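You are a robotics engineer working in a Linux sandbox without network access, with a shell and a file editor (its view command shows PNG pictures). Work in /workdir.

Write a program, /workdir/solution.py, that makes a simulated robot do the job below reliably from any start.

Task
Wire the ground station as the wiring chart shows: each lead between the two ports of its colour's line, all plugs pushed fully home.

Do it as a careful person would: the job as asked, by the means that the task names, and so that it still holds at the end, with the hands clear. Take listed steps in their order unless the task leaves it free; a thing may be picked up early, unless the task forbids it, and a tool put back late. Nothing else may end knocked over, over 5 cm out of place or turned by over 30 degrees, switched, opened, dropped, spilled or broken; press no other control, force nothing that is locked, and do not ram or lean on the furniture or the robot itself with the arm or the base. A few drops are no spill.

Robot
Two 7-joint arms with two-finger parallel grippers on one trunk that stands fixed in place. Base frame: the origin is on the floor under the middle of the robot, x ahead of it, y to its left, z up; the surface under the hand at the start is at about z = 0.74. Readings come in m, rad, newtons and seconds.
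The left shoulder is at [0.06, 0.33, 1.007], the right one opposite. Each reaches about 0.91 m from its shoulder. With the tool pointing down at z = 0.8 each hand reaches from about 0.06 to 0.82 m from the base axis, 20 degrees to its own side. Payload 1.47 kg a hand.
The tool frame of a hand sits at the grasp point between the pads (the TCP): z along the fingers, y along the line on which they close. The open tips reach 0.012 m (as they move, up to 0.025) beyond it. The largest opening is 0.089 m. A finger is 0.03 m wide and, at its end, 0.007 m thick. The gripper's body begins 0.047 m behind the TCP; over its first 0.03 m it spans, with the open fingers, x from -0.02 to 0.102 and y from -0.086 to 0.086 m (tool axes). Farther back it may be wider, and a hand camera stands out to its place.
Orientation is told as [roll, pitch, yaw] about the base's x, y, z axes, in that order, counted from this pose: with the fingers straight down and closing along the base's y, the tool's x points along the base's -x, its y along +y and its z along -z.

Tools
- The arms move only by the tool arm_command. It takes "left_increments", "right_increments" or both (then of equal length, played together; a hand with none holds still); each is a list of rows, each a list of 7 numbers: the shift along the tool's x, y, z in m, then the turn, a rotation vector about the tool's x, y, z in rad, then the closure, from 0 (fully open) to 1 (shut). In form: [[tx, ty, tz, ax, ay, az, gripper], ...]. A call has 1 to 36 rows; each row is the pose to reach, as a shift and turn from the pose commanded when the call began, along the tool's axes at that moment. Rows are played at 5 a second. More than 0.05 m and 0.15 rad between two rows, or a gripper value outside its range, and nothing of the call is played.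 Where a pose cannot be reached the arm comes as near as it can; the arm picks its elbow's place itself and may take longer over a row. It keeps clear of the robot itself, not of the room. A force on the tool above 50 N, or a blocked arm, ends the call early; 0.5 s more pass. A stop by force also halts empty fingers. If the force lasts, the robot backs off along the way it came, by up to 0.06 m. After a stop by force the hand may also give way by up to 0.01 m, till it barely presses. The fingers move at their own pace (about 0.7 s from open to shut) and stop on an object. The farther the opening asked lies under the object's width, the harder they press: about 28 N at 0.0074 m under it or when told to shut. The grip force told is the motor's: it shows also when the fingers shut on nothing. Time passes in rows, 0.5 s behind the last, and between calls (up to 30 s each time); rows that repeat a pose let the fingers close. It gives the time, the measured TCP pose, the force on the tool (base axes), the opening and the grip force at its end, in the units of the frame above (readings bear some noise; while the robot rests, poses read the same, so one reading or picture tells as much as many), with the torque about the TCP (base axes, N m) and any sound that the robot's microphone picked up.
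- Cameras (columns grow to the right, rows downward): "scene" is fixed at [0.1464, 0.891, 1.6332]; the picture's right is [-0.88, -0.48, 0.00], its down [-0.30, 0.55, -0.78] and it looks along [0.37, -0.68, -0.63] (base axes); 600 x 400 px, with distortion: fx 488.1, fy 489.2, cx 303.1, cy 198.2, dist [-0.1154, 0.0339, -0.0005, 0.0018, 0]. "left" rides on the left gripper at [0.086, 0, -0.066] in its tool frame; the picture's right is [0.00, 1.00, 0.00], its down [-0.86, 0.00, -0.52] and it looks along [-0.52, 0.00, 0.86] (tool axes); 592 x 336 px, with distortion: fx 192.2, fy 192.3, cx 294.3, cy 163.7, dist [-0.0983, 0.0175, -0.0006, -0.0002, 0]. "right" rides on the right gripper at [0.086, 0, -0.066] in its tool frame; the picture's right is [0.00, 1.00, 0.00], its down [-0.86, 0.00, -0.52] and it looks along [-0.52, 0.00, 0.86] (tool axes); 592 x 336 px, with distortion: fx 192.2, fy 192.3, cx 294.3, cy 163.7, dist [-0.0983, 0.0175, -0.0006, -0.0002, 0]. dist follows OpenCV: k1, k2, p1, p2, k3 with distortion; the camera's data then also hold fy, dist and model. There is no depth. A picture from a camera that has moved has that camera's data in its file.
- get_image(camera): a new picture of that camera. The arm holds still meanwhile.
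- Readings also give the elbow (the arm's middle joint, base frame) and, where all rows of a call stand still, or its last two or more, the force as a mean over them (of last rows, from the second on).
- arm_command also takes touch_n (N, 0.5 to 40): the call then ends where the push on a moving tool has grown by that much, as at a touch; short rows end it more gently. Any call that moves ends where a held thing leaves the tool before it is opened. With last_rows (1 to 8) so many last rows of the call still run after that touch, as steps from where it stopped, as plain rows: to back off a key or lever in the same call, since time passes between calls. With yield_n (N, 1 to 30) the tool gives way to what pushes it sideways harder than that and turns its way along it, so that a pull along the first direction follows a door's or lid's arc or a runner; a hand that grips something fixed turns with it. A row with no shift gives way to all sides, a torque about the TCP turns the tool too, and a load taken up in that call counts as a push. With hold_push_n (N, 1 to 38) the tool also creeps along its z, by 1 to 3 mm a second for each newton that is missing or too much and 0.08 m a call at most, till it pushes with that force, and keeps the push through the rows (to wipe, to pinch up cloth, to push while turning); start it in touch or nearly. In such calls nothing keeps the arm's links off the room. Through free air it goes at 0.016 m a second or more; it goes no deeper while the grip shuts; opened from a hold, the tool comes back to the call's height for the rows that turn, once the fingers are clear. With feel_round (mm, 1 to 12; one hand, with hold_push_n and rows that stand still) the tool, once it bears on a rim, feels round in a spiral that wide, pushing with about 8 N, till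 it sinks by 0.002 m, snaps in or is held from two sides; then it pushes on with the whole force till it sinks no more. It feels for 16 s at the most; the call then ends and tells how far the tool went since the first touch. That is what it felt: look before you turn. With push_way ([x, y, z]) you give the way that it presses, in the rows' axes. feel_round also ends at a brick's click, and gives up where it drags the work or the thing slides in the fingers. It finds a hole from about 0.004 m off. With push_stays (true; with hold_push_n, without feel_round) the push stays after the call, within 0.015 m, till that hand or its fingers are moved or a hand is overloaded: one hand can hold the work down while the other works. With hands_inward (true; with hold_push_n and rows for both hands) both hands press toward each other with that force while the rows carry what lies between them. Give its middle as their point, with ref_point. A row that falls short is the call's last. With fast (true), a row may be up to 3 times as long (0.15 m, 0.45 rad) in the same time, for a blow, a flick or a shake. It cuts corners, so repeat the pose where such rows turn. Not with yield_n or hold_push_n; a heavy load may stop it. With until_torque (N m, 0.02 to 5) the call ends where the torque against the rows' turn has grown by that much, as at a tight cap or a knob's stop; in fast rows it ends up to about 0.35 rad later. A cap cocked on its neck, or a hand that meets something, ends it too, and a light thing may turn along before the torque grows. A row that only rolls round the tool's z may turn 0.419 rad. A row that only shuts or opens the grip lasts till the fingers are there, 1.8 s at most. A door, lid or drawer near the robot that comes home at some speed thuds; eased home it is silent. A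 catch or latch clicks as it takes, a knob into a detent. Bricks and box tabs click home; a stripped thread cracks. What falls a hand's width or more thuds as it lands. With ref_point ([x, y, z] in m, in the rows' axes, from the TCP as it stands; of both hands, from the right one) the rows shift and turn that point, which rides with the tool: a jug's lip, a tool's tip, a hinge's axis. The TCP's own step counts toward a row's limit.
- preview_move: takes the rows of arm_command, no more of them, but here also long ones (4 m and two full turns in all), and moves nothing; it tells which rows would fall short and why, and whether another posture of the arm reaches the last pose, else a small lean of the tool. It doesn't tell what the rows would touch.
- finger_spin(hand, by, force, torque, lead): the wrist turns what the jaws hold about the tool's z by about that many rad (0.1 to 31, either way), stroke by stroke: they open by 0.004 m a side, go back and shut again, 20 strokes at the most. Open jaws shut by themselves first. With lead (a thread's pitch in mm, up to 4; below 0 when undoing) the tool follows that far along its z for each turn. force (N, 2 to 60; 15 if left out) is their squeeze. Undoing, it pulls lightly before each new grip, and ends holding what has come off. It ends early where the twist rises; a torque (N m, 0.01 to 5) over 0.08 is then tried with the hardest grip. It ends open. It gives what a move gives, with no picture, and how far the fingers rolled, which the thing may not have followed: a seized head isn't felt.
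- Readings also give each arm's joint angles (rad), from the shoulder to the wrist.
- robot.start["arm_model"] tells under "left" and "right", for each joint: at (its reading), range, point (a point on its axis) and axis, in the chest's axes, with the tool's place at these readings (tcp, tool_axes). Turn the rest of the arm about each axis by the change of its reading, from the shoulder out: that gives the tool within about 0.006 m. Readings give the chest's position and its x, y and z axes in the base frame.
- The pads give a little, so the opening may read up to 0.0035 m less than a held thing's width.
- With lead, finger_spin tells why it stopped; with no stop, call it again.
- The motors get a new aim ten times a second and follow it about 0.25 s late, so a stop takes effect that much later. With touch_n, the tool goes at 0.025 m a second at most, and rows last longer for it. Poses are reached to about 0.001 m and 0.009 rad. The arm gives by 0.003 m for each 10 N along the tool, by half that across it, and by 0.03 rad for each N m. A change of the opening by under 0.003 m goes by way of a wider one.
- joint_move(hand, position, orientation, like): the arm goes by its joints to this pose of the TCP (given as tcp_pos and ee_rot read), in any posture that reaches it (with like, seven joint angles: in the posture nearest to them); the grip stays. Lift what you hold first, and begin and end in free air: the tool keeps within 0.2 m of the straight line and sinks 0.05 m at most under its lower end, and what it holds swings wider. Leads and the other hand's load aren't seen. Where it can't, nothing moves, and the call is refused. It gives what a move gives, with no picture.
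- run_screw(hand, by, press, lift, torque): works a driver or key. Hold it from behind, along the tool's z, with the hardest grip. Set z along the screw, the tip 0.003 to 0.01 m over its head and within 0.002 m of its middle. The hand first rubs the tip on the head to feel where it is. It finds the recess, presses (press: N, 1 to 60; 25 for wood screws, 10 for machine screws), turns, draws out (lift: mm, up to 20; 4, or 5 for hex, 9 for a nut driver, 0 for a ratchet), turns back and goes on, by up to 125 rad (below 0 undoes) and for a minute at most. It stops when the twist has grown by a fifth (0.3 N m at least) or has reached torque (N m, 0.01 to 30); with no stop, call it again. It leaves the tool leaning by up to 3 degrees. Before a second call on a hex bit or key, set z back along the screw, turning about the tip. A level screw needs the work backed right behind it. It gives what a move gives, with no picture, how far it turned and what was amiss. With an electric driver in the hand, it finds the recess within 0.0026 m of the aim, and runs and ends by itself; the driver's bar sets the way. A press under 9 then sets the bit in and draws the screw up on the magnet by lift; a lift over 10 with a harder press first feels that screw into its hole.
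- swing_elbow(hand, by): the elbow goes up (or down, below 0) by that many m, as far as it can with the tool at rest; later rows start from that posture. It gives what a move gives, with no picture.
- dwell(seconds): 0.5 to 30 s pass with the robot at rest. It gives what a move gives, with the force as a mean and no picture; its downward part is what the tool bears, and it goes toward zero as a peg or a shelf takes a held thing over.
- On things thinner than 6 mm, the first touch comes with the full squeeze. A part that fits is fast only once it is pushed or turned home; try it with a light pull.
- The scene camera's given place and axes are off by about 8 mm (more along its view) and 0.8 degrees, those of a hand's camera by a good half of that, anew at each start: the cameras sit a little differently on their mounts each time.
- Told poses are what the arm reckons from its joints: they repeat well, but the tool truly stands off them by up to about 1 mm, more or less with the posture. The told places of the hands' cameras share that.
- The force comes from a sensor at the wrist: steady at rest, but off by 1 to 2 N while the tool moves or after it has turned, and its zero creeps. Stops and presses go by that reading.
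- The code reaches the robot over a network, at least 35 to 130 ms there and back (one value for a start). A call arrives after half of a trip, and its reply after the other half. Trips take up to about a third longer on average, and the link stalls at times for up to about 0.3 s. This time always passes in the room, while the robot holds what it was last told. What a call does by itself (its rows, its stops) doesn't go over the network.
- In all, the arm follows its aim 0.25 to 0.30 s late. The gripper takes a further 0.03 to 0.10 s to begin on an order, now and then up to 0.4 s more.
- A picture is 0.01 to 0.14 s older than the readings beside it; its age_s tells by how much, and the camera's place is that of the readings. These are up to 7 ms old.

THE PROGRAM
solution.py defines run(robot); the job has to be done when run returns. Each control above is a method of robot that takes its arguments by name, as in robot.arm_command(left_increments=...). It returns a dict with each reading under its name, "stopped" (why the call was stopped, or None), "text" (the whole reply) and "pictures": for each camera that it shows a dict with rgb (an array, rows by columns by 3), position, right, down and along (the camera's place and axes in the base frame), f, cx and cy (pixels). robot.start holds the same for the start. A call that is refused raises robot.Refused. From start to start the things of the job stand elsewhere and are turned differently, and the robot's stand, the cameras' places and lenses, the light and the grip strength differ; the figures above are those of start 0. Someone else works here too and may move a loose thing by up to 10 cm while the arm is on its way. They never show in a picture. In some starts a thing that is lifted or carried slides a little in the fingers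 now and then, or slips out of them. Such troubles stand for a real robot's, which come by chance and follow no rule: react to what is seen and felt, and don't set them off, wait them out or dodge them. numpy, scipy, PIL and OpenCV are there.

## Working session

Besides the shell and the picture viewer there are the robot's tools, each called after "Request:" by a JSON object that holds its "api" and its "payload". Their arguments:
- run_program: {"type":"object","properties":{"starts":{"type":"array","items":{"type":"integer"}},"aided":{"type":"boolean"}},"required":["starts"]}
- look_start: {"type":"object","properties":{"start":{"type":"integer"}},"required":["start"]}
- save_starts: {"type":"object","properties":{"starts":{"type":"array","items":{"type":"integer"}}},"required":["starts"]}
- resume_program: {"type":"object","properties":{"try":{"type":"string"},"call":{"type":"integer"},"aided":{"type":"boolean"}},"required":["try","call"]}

Start 0 reads:
time: 0.0
left_tcp_pos: [0.4315, 0.1669, 1.0552]
left_ee_rot: [0.0, 0.0, 0.002]
left_force: [0.0, 0.0, 0.0]
left_ft_torque: [0.0, 0.0, 0.0]
left_width: 0.0888
left_gripper_force: 0.0
left_joint angles: [1.178, -0.325, -0.654, 2.042, -0.199, 1.365, -2.55]
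left_elbow: [0.0689, 0.3921, 1.298]
right_tcp_pos: [0.416, -0.2023, 1.0578]
right_ee_rot: [0.0, 0.0, 0.002]
right_force: [0.0, 0.0, 0.0]
right_ft_torque: [0.0, 0.0, 0.0]
right_width: 0.0888
right_gripper_force: 0.0
right_joint angles: [1.401, -0.56, -0.815, 2.107, -0.4, 1.452, -2.423]
right_elbow: [0.0771, -0.4599, 1.274]
chest position: [-0.0001, 0.0001, 1.007]
chest axes: [[1.0, 0.0004, 0.0], [-0.0004, 1.0, 0.0], [0.0, 0.0, 1.0]]
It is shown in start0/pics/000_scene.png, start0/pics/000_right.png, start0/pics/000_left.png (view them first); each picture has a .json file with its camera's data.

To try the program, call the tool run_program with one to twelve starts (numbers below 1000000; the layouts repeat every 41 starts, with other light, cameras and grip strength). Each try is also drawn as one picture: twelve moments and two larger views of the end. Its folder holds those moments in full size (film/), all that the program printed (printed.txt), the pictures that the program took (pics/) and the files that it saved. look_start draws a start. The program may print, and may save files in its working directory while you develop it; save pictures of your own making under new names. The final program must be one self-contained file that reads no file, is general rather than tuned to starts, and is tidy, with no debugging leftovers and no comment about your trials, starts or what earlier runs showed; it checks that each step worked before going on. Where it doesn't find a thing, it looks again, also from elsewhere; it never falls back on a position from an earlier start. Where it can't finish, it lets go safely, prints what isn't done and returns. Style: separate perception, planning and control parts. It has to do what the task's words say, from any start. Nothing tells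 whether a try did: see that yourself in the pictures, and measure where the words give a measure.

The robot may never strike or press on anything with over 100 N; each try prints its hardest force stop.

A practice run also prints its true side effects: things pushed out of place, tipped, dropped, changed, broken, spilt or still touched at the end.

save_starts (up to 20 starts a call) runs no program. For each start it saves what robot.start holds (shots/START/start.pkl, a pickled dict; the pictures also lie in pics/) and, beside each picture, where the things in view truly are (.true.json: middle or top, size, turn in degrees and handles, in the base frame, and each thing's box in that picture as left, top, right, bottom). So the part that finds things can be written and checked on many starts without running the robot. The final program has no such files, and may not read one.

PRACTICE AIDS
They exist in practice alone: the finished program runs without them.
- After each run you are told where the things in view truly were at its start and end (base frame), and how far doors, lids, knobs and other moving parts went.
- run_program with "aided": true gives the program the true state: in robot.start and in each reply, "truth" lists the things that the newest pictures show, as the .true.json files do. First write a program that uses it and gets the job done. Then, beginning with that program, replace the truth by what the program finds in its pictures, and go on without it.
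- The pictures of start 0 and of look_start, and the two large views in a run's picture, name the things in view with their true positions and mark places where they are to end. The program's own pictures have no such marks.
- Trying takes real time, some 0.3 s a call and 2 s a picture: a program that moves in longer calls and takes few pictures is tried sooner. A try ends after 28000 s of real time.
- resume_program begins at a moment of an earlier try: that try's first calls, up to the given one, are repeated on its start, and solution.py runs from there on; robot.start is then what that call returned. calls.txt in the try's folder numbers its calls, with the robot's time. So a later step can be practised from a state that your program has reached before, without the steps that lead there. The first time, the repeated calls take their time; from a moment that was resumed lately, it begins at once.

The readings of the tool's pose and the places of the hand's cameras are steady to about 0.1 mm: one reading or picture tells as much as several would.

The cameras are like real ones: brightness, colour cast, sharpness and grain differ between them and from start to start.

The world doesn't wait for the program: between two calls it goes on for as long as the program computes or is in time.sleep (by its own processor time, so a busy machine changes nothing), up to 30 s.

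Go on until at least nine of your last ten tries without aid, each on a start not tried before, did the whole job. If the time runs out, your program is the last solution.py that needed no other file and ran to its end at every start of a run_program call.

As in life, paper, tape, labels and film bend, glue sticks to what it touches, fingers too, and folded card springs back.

```bash
cd /workdir; ls -laR . | head -50; cat start0/pics/*.json; nproc; free -g; python3 -V
```

```text
.:
total 16
drwxr-xr-x  4 agent agent 4096 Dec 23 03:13 .
drwxr-xr-x 22 root  root  4096 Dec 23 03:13 ..
drwxr-xr-x  2 agent agent 4096 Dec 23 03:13 pics
drwxr-xr-x  3 agent agent 4096 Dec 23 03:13 start0

./pics:
total 8
drwxr-xr-x 2 agent agent 4096 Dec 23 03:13 .
drwxr-xr-x 4 agent agent 4096 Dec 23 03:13 ..

./start0:
total 12
drwxr-xr-x 3 agent agent 4096 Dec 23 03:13 .
drwxr-xr-x 4 agent agent 4096 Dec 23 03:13 ..
drwxr-xr-x 2 agent agent 4096 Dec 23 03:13 pics

./start0/pics:
total 968
drwxr-xr-x 2 agent agent   4096 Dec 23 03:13 .
drwxr-xr-x 3 agent agent   4096 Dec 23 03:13 ..
-rw-r--r-- 1 agent agent    277 Jan  1  1970 000_left.json
-rw-r--r-- 1 agent agent 281895 Jan  1  1970 000_left.png
-rw-r--r-- 1 agent agent    277 Jan  1  1970 000_right.json
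-rw-r--r-- 1 agent agent 307054 Jan  1  1970 000_right.png
-rw-r--r-- 1 agent agent    274 Jan  1  1970 000_scene.json
-rw-r--r-- 1 agent agent 376935 Jan  1  1970 000_scene.png
{"position": [0.3453, 0.1669, 1.1209], "right": [-0.0013, 1.0, -0.0011], "down": [0.8551, 0.0017, 0.5185], "along": [0.5185, -0.0003, -0.8551], "f": 192.2, "cx": 294.3, "cy": 163.7, "fy": 192.3, "dist": [-0.0983, 0.0175, -0.0006, -0.0002, 0], "model": "radial", "age_s": 0.042}{"position": [0.329, -0.2027, 1.1247], "right": [-0.0014, 1.0, -0.0012], "down": [0.8546, 0.0019, 0.5193], "along": [0.5193, -0.0002, -0.8546], "f": 192.2, "cx": 294.3, "cy": 163.7, "fy": 192.3, "dist": [-0.0983, 0.0175, -0.0006, -0.0002, 0], "model": "radial", "age_s": 0.038}{"position": [0.1464, 0.891, 1.6332], "right": [-0.8756, -0.483, 0.0], "down": [-0.305, 0.5529, -0.7754], "along": [0.3745, -0.679, -0.6314], "f": 488.1, "cx": 303.1, "cy": 198.2, "fy": 489.2, "dist": [-0.1154, 0.0339, -0.0005, 0.0018, 0], "model": "radial", "age_s": 0.026}2
               total        used        free      shared  buff/cache   available
Mem:               3           0           3           0           0           3
Swap:              0           0           0
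Python 3.13.15
```

View /workdir/start0/pics/000_scene.png

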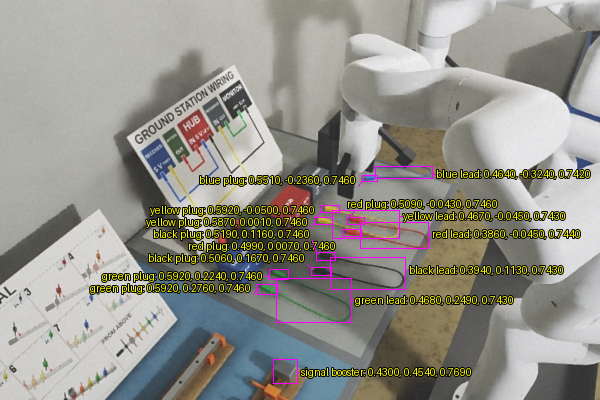

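View /workdir/start0/pics/000_right.png

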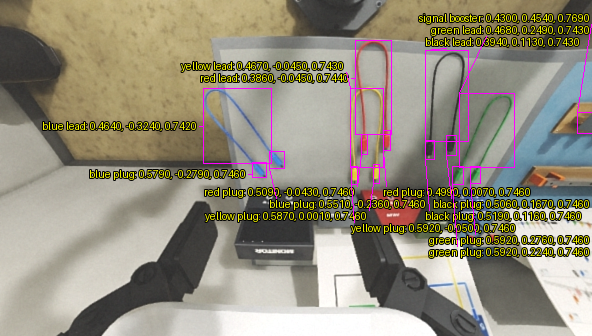

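View /workdir/start0/pics/000_left.png

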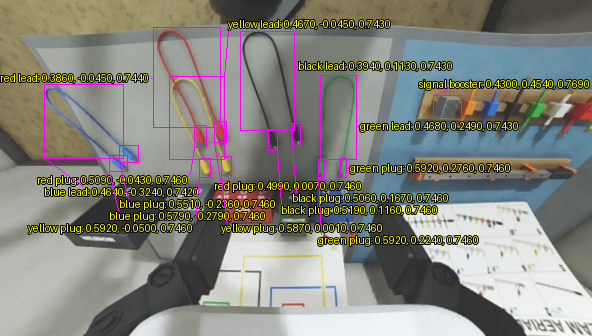

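Request:
{"api": "save_starts", "payload": {"starts": [0,1,2,3,4,5,6,7,8,9,10,11,12,13,14,15,16,17,18,19]}}

```text
shots/0: start.pkl, pics/000_scene.true.json, pics/000_right.true.json, pics/000_left.true.json
shots/1: start.pkl, pics/000_scene.true.json, pics/000_right.true.json, pics/000_left.true.json
shots/2: start.pkl, pics/000_scene.true.json, pics/000_right.true.json, pics/000_left.true.json
shots/3: start.pkl, pics/000_scene.true.json, pics/000_right.true.json, pics/000_left.true.json
shots/4: start.pkl, pics/000_scene.true.json, pics/000_right.true.json, pics/000_left.true.json
shots/5: start.pkl, pics/000_scene.true.json, pics/000_right.true.json, pics/000_left.true.json
shots/6: start.pkl, pics/000_scene.true.json, pics/000_right.true.json, pics/000_left.true.json
shots/7: start.pkl, pics/000_scene.true.json, pics/000_right.true.json, pics/000_left.true.json
shots/8: start.pkl, pics/000_scene.true.json, pics/000_right.true.json, pics/000_left.true.json
shots/9: start.pkl, pics/000_scene.true.json, pics/000_right.true.json, pics/000_left.true.json
shots/10: start.pkl, pics/000_scene.true.json, pics/000_right.true.json, pics/000_left.true.json
shots/11: start.pkl, pics/000_scene.true.json, pics/000_right.true.json, pics/000_left.true.json
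shots/12: start.pkl, pics/000_scene.true.json, pics/000_right.true.json, pics/000_left.true.json
shots/13: start.pkl, pics/000_scene.true.json, pics/000_right.true.json, pics/000_left.true.json
shots/14: start.pkl, pics/000_scene.true.json, pics/000_right.true.json, pics/000_left.true.json
shots/15: start.pkl, pics/000_scene.true.json, pics/000_right.true.json, pics/000_left.true.json
shots/16: start.pkl, pics/000_scene.true.json, pics/000_right.true.json, pics/000_left.true.json
shots/17: start.pkl, pics/000_scene.true.json, pics/000_right.true.json, pics/000_left.true.json
shots/18: start.pkl, pics/000_scene.true.json, pics/000_right.true.json, pics/000_left.true.json
shots/19: start.pkl, pics/000_scene.true.json, pics/000_right.true.json, pics/000_left.true.json
```

```bash
cd /workdir; ls -R shots | head -40; cat shots/0/pics/*.true.json; pip list 2>/dev/null; fc-list | head -30
```

```text
shots:
0
1
10
11
12
13
14
15
16
17
18
19
2
3
4
5
6
7
8
9

shots/0:
pics
start.pkl

shots/0/pics:
000_left.json
000_left.png
000_left.true.json
000_right.json
000_right.png
000_right.true.json
000_scene.json
000_scene.png
000_scene.true.json

shots/1:
pics
start.pkl
{"time_s": 0.0, "things": [{"name": "red lead", "centre": [0.386, -0.045, 0.744], "corners": [[0.31, -0.042, 0.742], [0.318, -0.081, 0.743], [0.482, -0.047, 0.746], [0.472, 0.0, 0.746]], "top_z": 0.746, "box": [153, 27, 220, 127]}, {"name": "red plug", "centre": [0.499, 0.007, 0.746], "size": [0.012, 0.012, 0.04], "yaw": -76.0, "tilt": 90, "foot_top_z": [0.74, 0.752], "box": [214, 121, 226, 142]}, {"name": "red plug", "centre": [0.509, -0.043, 0.746], "size": [0.012, 0.012, 0.04], "yaw": -81.0, "tilt": 90, "foot_top_z": [0.74, 0.752], "box": [194, 125, 206, 147]}, {"name": "blue lead", "centre": [0.464, -0.324, 0.742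], "corners": [[0.391, -0.347, 0.742], [0.414, -0.381, 0.741], [0.556, -0.294, 0.746], [0.528, -0.251, 0.746]], "top_z": 0.746, "box": [44, 84, 123, 158]}, {"name": "blue plug", "centre": [0.551, -0.236, 0.746], "size": [0.012, 0.012, 0.04], "yaw": -57.0, "tilt": 90, "foot_top_z": [0.74, 0.752], "box": [119, 145, 138, 162]}, {"name": "blue plug", "centre": [0.579, -0.279, 0.746], "size": [0.012, 0.012, 0.04], "yaw": -57.0, "tilt": 90, "foot_top_z": [0.74, 0.752], "box": [109, 155, 127, 171]}, {"name": "black lead", "centre": [0.394, 0.113, 0.743], "corners": [[0.319, 0.115, 0.742], [0.328, 0.076, 0.742], [0.492, 0.11, 0.746], [0.479, 0.16, 0.746]], "top_z": 0.746, "box": [240, 31, 294, 130]}, {"name": "black plug", "centre": [0.506, 0.167, 0.746], "size": [0.012, 0.012, 0.04], "yaw": -76.0, "tilt": 90, "foot_top_z": [0.74, 0.752], "box": [292, 123, 300, 145]}, {"name": "black plug", "centre": [0.519, 0.116, 0.746], "size": [0.012, 0.012, 0.04], "yaw": -76.0, "tilt": 90, "foot_top_z": [0.74, 0.752], "box": [268, 129, 277, 150]}, {"name": "yellow lead", "centre": [0.467, -0.045, 0.743], "corners": [[0.393, -0.034, 0.742], [0.397, -0.075, 0.742], [0.563, -0.056, 0.746], [0.557, -0.004, 0.746]], "top_z": 0.746, "box": [169, 76, 224, 159]}, {"name": "yellow plug", "centre": [0.587, 0.001, 0.746], "size": [0.012, 0.012, 0.044], "yaw": -81.0, "tilt": 90, "foot_top_z": [0.74, 0.752], "box": [221, 156, 231, 175]}, {"name": "yellow plug", "centre": [0.592, -0.05, 0.746], "size": [0.012, 0.012, 0.044], "yaw": -79.0, "tilt": 90, "foot_top_z": [0.74, 0.752], "box": [199, 158, 210, 177]}, {"name": "green lead", "centre": [0.468, 0.249, 0.743], "corners": [[0.395, 0.27, 0.742], [0.395, 0.229, 0.742], [0.562, 0.224, 0.746], [0.562, 0.276, 0.746]], "top_z": 0.746, "box": [320, 75, 356, 159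]}, {"name": "green plug", "centre": [0.592, 0.276, 0.746], "size": [0.012, 0.012, 0.044], "yaw": -90.0, "tilt": 90, "foot_top_z": [0.74, 0.752], "box": [340, 158, 346, 177]}, {"name": "green plug", "centre": [0.592, 0.224, 0.746], "size": [0.012, 0.012, 0.044], "yaw": -90.0, "tilt": 90, "foot_top_z": [0.74, 0.752], "box": [318, 159, 324, 178]}, {"name": "signal booster", "centre": [0.43, 0.454, 0.769], "size": [0.028, 0.038, 0.033], "yaw": -90.0, "tilt": 0, "foot_top_z": [0.753, 0.786], "box": [433, 95, 461, 119]}]}{"time_s": 0.0, "things": [{"name": "red lead", "centre": [0.386, -0.045, 0.744], "corners": [[0.31, -0.042, 0.742], [0.318, -0.081, 0.743], [0.482, -0.047, 0.746], [0.472, 0.0, 0.746]], "top_z": 0.746, "box": [355, 40, 391, 134]}, {"name": "red plug", "centre": [0.499, 0.007, 0.746], "size": [0.012, 0.012, 0.04], "yaw": -76.0, "tilt": 90, "foot_top_z": [0.74, 0.752], "box": [383, 130, 390, 150]}, {"name": "red plug", "centre": [0.509, -0.043, 0.746], "size": [0.012, 0.012, 0.04], "yaw": -81.0, "tilt": 90, "foot_top_z": [0.74, 0.752], "box": [361, 134, 367, 154]}, {"name": "blue lead", "centre": [0.464, -0.324, 0.742], "corners": [[0.391, -0.347, 0.742], [0.414, -0.381, 0.741], [0.556, -0.294, 0.746], [0.528, -0.251, 0.746]], "top_z": 0.746, "box": [203, 88, 271, 163]}, {"name": "blue plug", "centre": [0.551, -0.236, 0.746], "size": [0.012, 0.012, 0.04], "yaw": -57.0, "tilt": 90, "foot_top_z": [0.74, 0.752], "box": [269, 151, 284, 168]}, {"name": "blue plug", "centre": [0.579, -0.279, 0.746], "size": [0.012, 0.012, 0.04], "yaw": -57.0, "tilt": 90, "foot_top_z": [0.74, 0.752], "box": [252, 162, 266, 177]}, {"name": "black lead", "centre": [0.394, 0.113, 0.743], "corners": [[0.319, 0.115, 0.742], [0.328, 0.076, 0.742], [0.492, 0.11, 0.746], [0.479, 0.16, 0.746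]], "top_z": 0.746, "box": [425, 50, 468, 141]}, {"name": "black plug", "centre": [0.506, 0.167, 0.746], "size": [0.012, 0.012, 0.04], "yaw": -76.0, "tilt": 90, "foot_top_z": [0.74, 0.752], "box": [446, 135, 456, 155]}, {"name": "black plug", "centre": [0.519, 0.116, 0.746], "size": [0.012, 0.012, 0.04], "yaw": -76.0, "tilt": 90, "foot_top_z": [0.74, 0.752], "box": [425, 140, 434, 159]}, {"name": "yellow lead", "centre": [0.467, -0.045, 0.743], "corners": [[0.393, -0.034, 0.742], [0.397, -0.075, 0.742], [0.563, -0.056, 0.746], [0.557, -0.004, 0.746]], "top_z": 0.746, "box": [350, 88, 383, 167]}, {"name": "yellow plug", "centre": [0.587, 0.001, 0.746], "size": [0.012, 0.012, 0.044], "yaw": -81.0, "tilt": 90, "foot_top_z": [0.74, 0.752], "box": [373, 164, 379, 183]}, {"name": "yellow plug", "centre": [0.592, -0.05, 0.746], "size": [0.012, 0.012, 0.044], "yaw": -79.0, "tilt": 90, "foot_top_z": [0.74, 0.752], "box": [351, 166, 357, 184]}, {"name": "green lead", "centre": [0.468, 0.249, 0.743], "corners": [[0.395, 0.27, 0.742], [0.395, 0.229, 0.742], [0.562, 0.224, 0.746], [0.562, 0.276, 0.746]], "top_z": 0.746, "box": [459, 93, 514, 167]}, {"name": "green plug", "centre": [0.592, 0.276, 0.746], "size": [0.012, 0.012, 0.044], "yaw": -90.0, "tilt": 90, "foot_top_z": [0.74, 0.752], "box": [470, 166, 480, 183]}, {"name": "green plug", "centre": [0.592, 0.224, 0.746], "size": [0.012, 0.012, 0.044], "yaw": -90.0, "tilt": 90, "foot_top_z": [0.74, 0.752], "box": [452, 166, 463, 184]}, {"name": "signal booster", "centre": [0.43, 0.454, 0.769], "size": [0.028, 0.038, 0.033], "yaw": -90.0, "tilt": 0, "foot_top_z": [0.753, 0.786], "box": [577, 112, 606, 133]}]}{"time_s": 0.0, "things": [{"name": "red lead", "centre": [0.386, -0.045, 0.744], "corners": [[0.31, -0.042, 0.742], [0.318, -0.081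, 0.743], [0.482, -0.047, 0.746], [0.472, 0.0, 0.746]], "top_z": 0.746, "box": [360, 222, 428, 248]}, {"name": "red plug", "centre": [0.499, 0.007, 0.746], "size": [0.012, 0.012, 0.04], "yaw": -76.0, "tilt": 90, "foot_top_z": [0.74, 0.752], "box": [342, 229, 361, 236]}, {"name": "red plug", "centre": [0.509, -0.043, 0.746], "size": [0.012, 0.012, 0.04], "yaw": -81.0, "tilt": 90, "foot_top_z": [0.74, 0.752], "box": [347, 217, 364, 224]}, {"name": "blue lead", "centre": [0.464, -0.324, 0.742], "corners": [[0.391, -0.347, 0.742], [0.414, -0.381, 0.741], [0.556, -0.294, 0.746], [0.528, -0.251, 0.746]], "top_z": 0.746, "box": [375, 166, 432, 178]}, {"name": "blue plug", "centre": [0.551, -0.236, 0.746], "size": [0.012, 0.012, 0.04], "yaw": -57.0, "tilt": 90, "foot_top_z": [0.74, 0.752], "box": [362, 175, 377, 181]}, {"name": "blue plug", "centre": [0.579, -0.279, 0.746], "size": [0.012, 0.012, 0.04], "yaw": -57.0, "tilt": 90, "foot_top_z": [0.74, 0.752]}, {"name": "black lead", "centre": [0.394, 0.113, 0.743], "corners": [[0.319, 0.115, 0.742], [0.328, 0.076, 0.742], [0.492, 0.11, 0.746], [0.479, 0.16, 0.746]], "top_z": 0.746, "box": [330, 257, 405, 289]}, {"name": "black plug", "centre": [0.506, 0.167, 0.746], "size": [0.012, 0.012, 0.04], "yaw": -76.0, "tilt": 90, "foot_top_z": [0.74, 0.752], "box": [311, 267, 331, 275]}, {"name": "black plug", "centre": [0.519, 0.116, 0.746], "size": [0.012, 0.012, 0.04], "yaw": -76.0, "tilt": 90, "foot_top_z": [0.74, 0.752], "box": [316, 252, 335, 260]}, {"name": "yellow lead", "centre": [0.467, -0.045, 0.743], "corners": [[0.393, -0.034, 0.742], [0.397, -0.075, 0.742], [0.563, -0.056, 0.746], [0.557, -0.004, 0.746]], "top_z": 0.746, "box": [332, 210, 399, 238]}, {"name": "yellow plug", "centre": [0.587, 0.001, 0.746], "size": [0.012, 0.012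, 0.044], "yaw": -81.0, "tilt": 90, "foot_top_z": [0.74, 0.752], "box": [314, 217, 332, 224]}, {"name": "yellow plug", "centre": [0.592, -0.05, 0.746], "size": [0.012, 0.012, 0.044], "yaw": -79.0, "tilt": 90, "foot_top_z": [0.74, 0.752], "box": [321, 205, 339, 212]}, {"name": "green lead", "centre": [0.468, 0.249, 0.743], "corners": [[0.395, 0.27, 0.742], [0.395, 0.229, 0.742], [0.562, 0.224, 0.746], [0.562, 0.276, 0.746]], "top_z": 0.746, "box": [276, 278, 351, 322]}, {"name": "green plug", "centre": [0.592, 0.276, 0.746], "size": [0.012, 0.012, 0.044], "yaw": -90.0, "tilt": 90, "foot_top_z": [0.74, 0.752], "box": [257, 284, 277, 294]}, {"name": "green plug", "centre": [0.592, 0.224, 0.746], "size": [0.012, 0.012, 0.044], "yaw": -90.0, "tilt": 90, "foot_top_z": [0.74, 0.752], "box": [269, 269, 288, 279]}, {"name": "signal booster", "centre": [0.43, 0.454, 0.769], "size": [0.028, 0.038, 0.033], "yaw": -90.0, "tilt": 0, "foot_top_z": [0.753, 0.786], "box": [273, 359, 297, 383]}]}bash: fc-list: command not found
```

View /workdir/v/a.png

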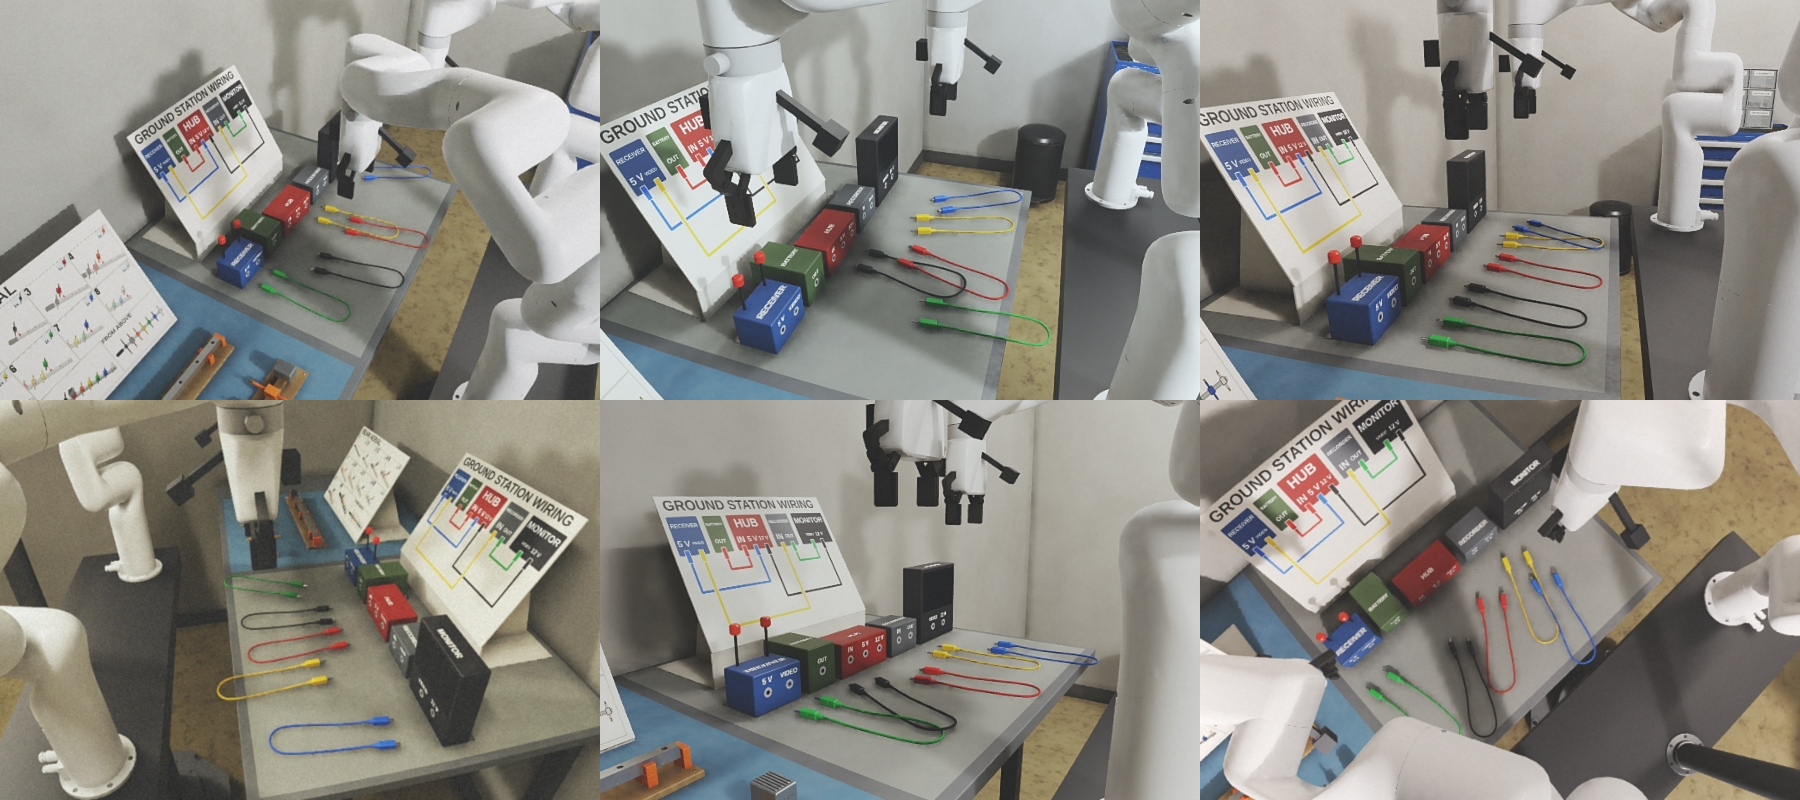

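```bash
cd /workdir; python3 -c "
import cv2,numpy as np
ims=[cv2.imread(f'shots/{i}/pics/000_scene.png') for i in range(6,18)]
cv2.imwrite('v/a.png',np.vstack([np.hstack(ims[i*3:i*3+3]) for i in range(4)]))
im=cv2.imread('shots/4/pics/000_scene.png')[80:360,40:520]
cv2.imwrite('v/b.png',cv2.resize(im,None,fx=3.5,fy=3.5,interpolation=cv2.INTER_CUBIC))
"
python3 -c "
import json,pickle
for i in range(20):
    d=pickle.load(open(f'shots/{i}/start.pkl','rb'))
    print(i,d['left_tcp_pos'],d['right_tcp_pos'],d['chest position'],d['pictures']['scene']['position'],d['pictures']['scene']['f'],d['pictures']['left']['f'],d['pictures']['left']['rgb'].shape,d['pictures']['scene']['rgb'].shape)
    T={}
    for c in ['left','right','scene']:
        for t in json.load(open(f'shots/{i}/pics/000_{c}.true.json'))['things']:
            T[(t['name'],tuple(t['centre']))]=t
    print('    ',' '.join(f\"{k[0][:3]}{k[1]}{t.get('yaw'):.0f}\".replace(' ','') for k,t in sorted(T.items()) if 'plug' in k[0]), set(k[0] for k in T if 'plug' not in k[0] and 'lead' not in k[0]))
"
```

```text
0 [0.4315, 0.1669, 1.0552] [0.416, -0.2023, 1.0578] [-0.0001, 0.0001, 1.007] [0.1464 0.891  1.6332] 488.1 192.2 (336, 592, 3) (400, 600, 3)
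     bla(0.506,0.167,0.746)-76 bla(0.519,0.116,0.746)-76 blu(0.551,-0.236,0.746)-57 blu(0.579,-0.279,0.746)-57 gre(0.592,0.224,0.746)-90 gre(0.592,0.276,0.746)-90 red(0.499,0.007,0.746)-76 red(0.509,-0.043,0.746)-81 yel(0.587,0.001,0.746)-81 yel(0.592,-0.05,0.746)-79 {'signal booster'}
1 [0.5443, 0.3706, 1.047] [0.4449, -0.1261, 1.0062] [-0.0003, -0.0001, 1.0069] [0.2448 0.7739 1.3237] 483.0 192.2 (336, 592, 3) (400, 600, 3)
     bla(0.532,0.064,0.746)-95 bla(0.536,0.116,0.746)-95 blu(0.434,-0.137,0.746)-57 blu(0.462,-0.181,0.746)-57 gre(0.385,0.221,0.746)-86 gre(0.389,0.169,0.746)-86 red(0.454,0.026,0.746)-105 red(0.467,0.077,0.746)-105 yel(0.464,-0.04,0.746)-71 yel(0.481,-0.089,0.746)-71 {'signal booster'}
2 [0.4293, 0.1736, 1.0319] [0.4149, -0.2056, 1.0189] [-0.0, 0.0001, 1.007] [0.2292 0.8106 1.1105] 468.5 192.2 (336, 592, 3) (400, 600, 3)
     bla(0.446,0.109,0.746)-101 bla(0.456,0.16,0.746)-101 blu(0.402,-0.25,0.746)-114 blu(0.429,-0.205,0.746)-117 gre(0.452,0.226,0.746)-93 gre(0.455,0.278,0.746)-93 red(0.425,-0.031,0.746)-103 red(0.437,0.02,0.746)-103 yel(0.436,-0.1,0.746)-86 yel(0.442,-0.152,0.746)-86 {'wiring chart'}
3 [0.389, 0.0508, 1.0801] [0.3637, -0.2853, 1.0963] [-0.0002, -0.0001, 1.007] [ 0.3279 -0.8127  1.3451] 431.1 192.2 (336, 592, 3) (400, 600, 3)
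     bla(0.53,-0.026,0.746)-96 bla(0.535,0.026,0.746)-96 blu(0.548,-0.385,0.746)-98 blu(0.556,-0.334,0.746)-98 gre(0.471,0.1,0.746)-119 gre(0.496,0.146,0.746)-119 red(0.537,-0.064,0.746)-87 red(0.54,-0.116,0.746)-87 yel(0.471,-0.158,0.746)-87 yel(0.474,-0.21,0.746)-87 {'signal booster'}
4 [0.3884, 0.2516, 1.0584] [0.4833, -0.1023, 1.0216] [0.0, 0.0, 1.007] [0.0445 0.7843 1.0502] 488.1 192.2 (336, 592, 3) (400, 600, 3)
     bla(0.517,0.137,0.746)-109 bla(0.534,0.186,0.746)-109 blu(0.425,-0.15,0.746)-83 blu(0.431,-0.202,0.746)-83 gre(0.532,0.307,0.746)-82 gre(0.539,0.255,0.746)-86 red(0.466,0.091,0.746)-78 red(0.477,0.04,0.746)-78 yel(0.517,-0.058,0.746)-83 yel(0.524,-0.11,0.746)-83 {'signal booster'}
5 [0.4788, 0.425, 1.0285] [0.3854, -0.0713, 1.1037] [-0.0001, 0.0001, 1.007] [0.2687 0.2022 1.7704] 466.3 192.2 (336, 592, 3) (400, 600, 3)
     bla(0.392,0.178,0.746)-114 bla(0.418,0.208,0.746)-111 blu(0.37,-0.069,0.746)-109 blu(0.393,-0.023,0.746)-102 gre(0.462,0.349,0.746)-70 gre(0.462,0.403,0.746)-74 red(0.418,0.053,0.746)-127 red(0.447,0.096,0.746)-121 yel(0.457,-0.057,0.746)-110 yel(0.479,-0.011,0.746)-112 {'signal booster'}
6 [0.3722, 0.2752, 1.0694] [0.4605, -0.0465, 1.108] [0.0, -0.0, 1.0069] [ 0.0882 -0.5739  1.1631] 454.0 192.2 (336, 592, 3) (400, 600, 3)
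     bla(0.509,0.173,0.746)-93 bla(0.511,0.225,0.746)-92 blu(0.544,-0.15,0.746)-77 blu(0.556,-0.201,0.746)-77 gre(0.552,0.356,0.746)-94 gre(0.556,0.407,0.746)-94 red(0.559,0.092,0.746)-125 red(0.588,0.135,0.746)-125 yel(0.505,-0.02,0.746)-117 yel(0.529,0.026,0.746)-117 {'signal booster'}
7 [0.4298, 0.1726, 1.0571] [0.4301, -0.1722, 1.0561] [-0.0, 0.0001, 1.007] [0.2715 0.6552 1.4709] 424.6 192.2 (336, 592, 3) (400, 600, 3)
     bla(0.463,0.112,0.746)-110 bla(0.481,0.161,0.746)-110 blu(0.447,-0.254,0.746)-129 blu(0.479,-0.213,0.746)-125 gre(0.426,0.244,0.746)-121 gre(0.453,0.288,0.746)-121 red(0.464,0.03,0.746)-80 red(0.469,-0.023,0.746)-84 yel(0.455,-0.117,0.746)-102 yel(0.461,-0.067,0.746)-103 {'wiring chart'}
8 [0.4236, 0.1869, 1.0277] [0.4303, -0.1702, 1.0399] [0.0001, -0.0, 1.007] [ 0.1432 -0.9827  1.5002] 488.1 192.2 (336, 592, 3) (400, 600, 3)
     bla(0.458,0.115,0.746)-91 bla(0.459,0.167,0.746)-91 blu(0.387,-0.227,0.746)-105 blu(0.401,-0.177,0.746)-105 gre(0.475,0.316,0.746)-74 gre(0.489,0.266,0.746)-74 red(0.46,0.035,0.746)-78 red(0.47,-0.016,0.746)-78 yel(0.427,-0.122,0.746)-114 yel(0.449,-0.075,0.746)-111 {'signal booster'}
9 [0.4319, 0.1668, 1.0365] [0.4126, -0.2102, 1.022] [-0.0, -0.0001, 1.007] [ 0.3259 -0.6561  1.4044] 448.9 192.2 (336, 592, 3) (400, 600, 3)
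     bla(0.448,0.153,0.746)-62 bla(0.47,0.11,0.746)-71 blu(0.427,-0.232,0.746)-106 blu(0.47,-0.189,0.746)-105 gre(0.498,0.282,0.746)-59 gre(0.524,0.237,0.746)-59 red(0.5,-0.037,0.746)-108 red(0.517,0.012,0.746)-109 yel(0.458,-0.098,0.746)-81 yel(0.468,-0.15,0.746)-86 {'signal booster'}
10 [0.4279, 0.1768, 1.0609] [0.4242, -0.1843, 1.008] [0.0, -0.0001, 1.007] [0.1484 0.6338 1.4498] 426.1 192.2 (336, 592, 3) (400, 600, 3)
     bla(0.456,0.087,0.746)-98 bla(0.463,0.138,0.746)-98 blu(0.374,-0.224,0.746)-122 blu(0.402,-0.18,0.746)-122 gre(0.474,0.238,0.746)-113 gre(0.495,0.286,0.746)-113 red(0.476,0.008,0.746)-85 red(0.48,-0.044,0.746)-85 yel(0.485,-0.116,0.746)-72 yel(0.501,-0.165,0.746)-72 {'signal booster'}
11 [0.4346, 0.1586, 1.0323] [0.4274, -0.1762, 1.0774] [0.0002, -0.0003, 1.0072] [ 0.3282 -0.5625  1.488 ] 452.1 192.2 (336, 592, 3) (400, 600, 3)
     bla(0.576,0.152,0.746)-76 bla(0.588,0.101,0.746)-76 blu(0.543,-0.231,0.746)-106 blu(0.574,-0.191,0.746)-112 gre(0.569,0.265,0.746)-115 gre(0.591,0.312,0.746)-115 red(0.555,0.041,0.746)-74 red(0.57,-0.009,0.746)-74 yel(0.568,-0.078,0.746)-77 yel(0.582,-0.128,0.746)-77 {'signal booster'}
12 [0.4253, 0.1824, 1.0388] [0.3696, -0.1285, 1.0761] [0.0, 0.0003, 1.0069] [ 0.143  -0.6901  1.2398] 448.5 192.2 (336, 592, 3) (400, 600, 3)
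     bla(0.436,0.157,0.746)-61 bla(0.442,0.106,0.746)-56 blu(0.454,-0.241,0.746)-93 blu(0.457,-0.189,0.746)-93 gre(0.394,0.226,0.746)-116 gre(0.417,0.272,0.746)-116 red(0.45,-0.01,0.746)-88 red(0.45,0.039,0.746)-82 yel(0.449,-0.142,0.746)-112 yel(0.466,-0.093,0.746)-111 {'signal booster'}
13 [0.3511, 0.1734, 1.1104] [0.3864, -0.0642, 1.089] [-0.0, 0.0, 1.007] [0.2038 0.8226 1.0658] 463.1 192.2 (336, 592, 3) (400, 600, 3)
     bla(0.443,0.147,0.746)-98 bla(0.45,0.199,0.746)-98 blu(0.468,-0.164,0.746)-68 blu(0.487,-0.213,0.746)-68 gre(0.439,0.256,0.746)-90 gre(0.439,0.308,0.746)-90 red(0.45,0.089,0.746)-77 red(0.461,0.038,0.746)-77 yel(0.455,-0.072,0.746)-58 yel(0.483,-0.116,0.746)-58 {'wiring chart'}
14 [0.4078, 0.2184, 1.0968] [0.4429, -0.135, 1.0345] [0.0001, 0.0, 1.0071] [ 0.3299 -0.7204  1.3652] 426.2 192.2 (336, 592, 3) (400, 600, 3)
     bla(0.436,0.075,0.746)-105 bla(0.45,0.126,0.746)-105 blu(0.541,-0.251,0.746)-83 blu(0.548,-0.303,0.746)-83 gre(0.454,0.231,0.746)-62 gre(0.479,0.185,0.746)-61 red(0.529,0.042,0.746)-74 red(0.543,-0.008,0.746)-74 yel(0.419,-0.047,0.746)-90 yel(0.419,0.005,0.746)-90 {'signal booster'}
15 [0.4517, 0.249, 1.0771] [0.4274, -0.1771, 1.0381] [0.0001, 0.0, 1.0071] [0.1411 0.7768 1.1826] 488.1 192.2 (336, 592, 3) (400, 600, 3)
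     bla(0.458,0.162,0.746)-86 bla(0.462,0.11,0.746)-86 blu(0.376,-0.232,0.746)-96 blu(0.382,-0.18,0.746)-96 gre(0.397,0.211,0.746)-91 gre(0.398,0.263,0.746)-91 red(0.442,0.034,0.746)-71 red(0.459,-0.015,0.746)-71 yel(0.487,-0.13,0.746)-83 yel(0.494,-0.182,0.746)-83 {'signal booster'}
16 [0.4105, 0.2141, 1.0658] [0.4433, -0.1338, 1.0118] [0.0001, 0.0, 1.007] [0.0982 0.7818 1.1187] 488.1 192.2 (336, 592, 3) (400, 600, 3)
     bla(0.502,0.112,0.746)-93 bla(0.541,0.063,0.746)-81 blu(0.52,-0.171,0.746)-73 blu(0.535,-0.221,0.746)-73 gre(0.425,0.214,0.746)-81 gre(0.433,0.162,0.746)-81 red(0.478,0.082,0.746)-83 red(0.479,0.03,0.746)-89 yel(0.54,-0.064,0.746)-87 yel(0.543,-0.116,0.746)-87 {'signal booster'}
17 [0.4906, 0.4074, 1.0212] [0.4578, -0.0671, 1.0042] [0.0002, 0.0, 1.0072] [0.1604 0.1032 1.7033] 395.4 192.2 (336, 592, 3) (400, 600, 3)
     bla(0.519,0.207,0.746)-109 bla(0.533,0.257,0.746)-109 blu(0.557,-0.191,0.746)-101 blu(0.566,-0.14,0.746)-101 gre(0.516,0.325,0.746)-89 gre(0.524,0.373,0.746)-83 red(0.555,0.098,0.746)-115 red(0.577,0.146,0.746)-115 yel(0.547,-0.06,0.746)-104 yel(0.559,-0.01,0.746)-104 {'signal booster'}
18 [0.4557, 0.206, 1.0549] [0.4227, -0.188, 1.0643] [-0.0003, 0.0, 1.0071] [-0.0242 -0.7593  1.0816] 488.1 192.2 (336, 592, 3) (400, 600, 3)
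     bla(0.399,0.102,0.746)-92 bla(0.402,0.149,0.746)-94 blu(0.408,-0.277,0.746)-96 blu(0.413,-0.226,0.746)-96 gre(0.452,0.217,0.746)-75 gre(0.473,0.169,0.746)-65 red(0.457,-0.029,0.746)-110 red(0.476,0.02,0.746)-110 yel(0.46,-0.108,0.746)-59 yel(0.488,-0.152,0.746)-59 {'wiring chart'}
19 [0.4375, 0.1522, 1.0561] [0.4303, -0.1693, 1.0079] [-0.0001, 0.0001, 1.0071] [0.1617 0.6926 1.3285] 445.6 192.2 (336, 592, 3) (400, 600, 3)
     bla(0.399,0.147,0.746)-60 bla(0.425,0.102,0.746)-60 blu(0.412,-0.227,0.746)-59 blu(0.439,-0.272,0.746)-59 gre(0.416,0.192,0.746)-102 gre(0.427,0.243,0.746)-102 red(0.469,0.041,0.746)-69 red(0.487,-0.007,0.746)-70 yel(0.424,-0.171,0.746)-115 yel(0.429,-0.121,0.746)-111 {'wiring chart'}
```

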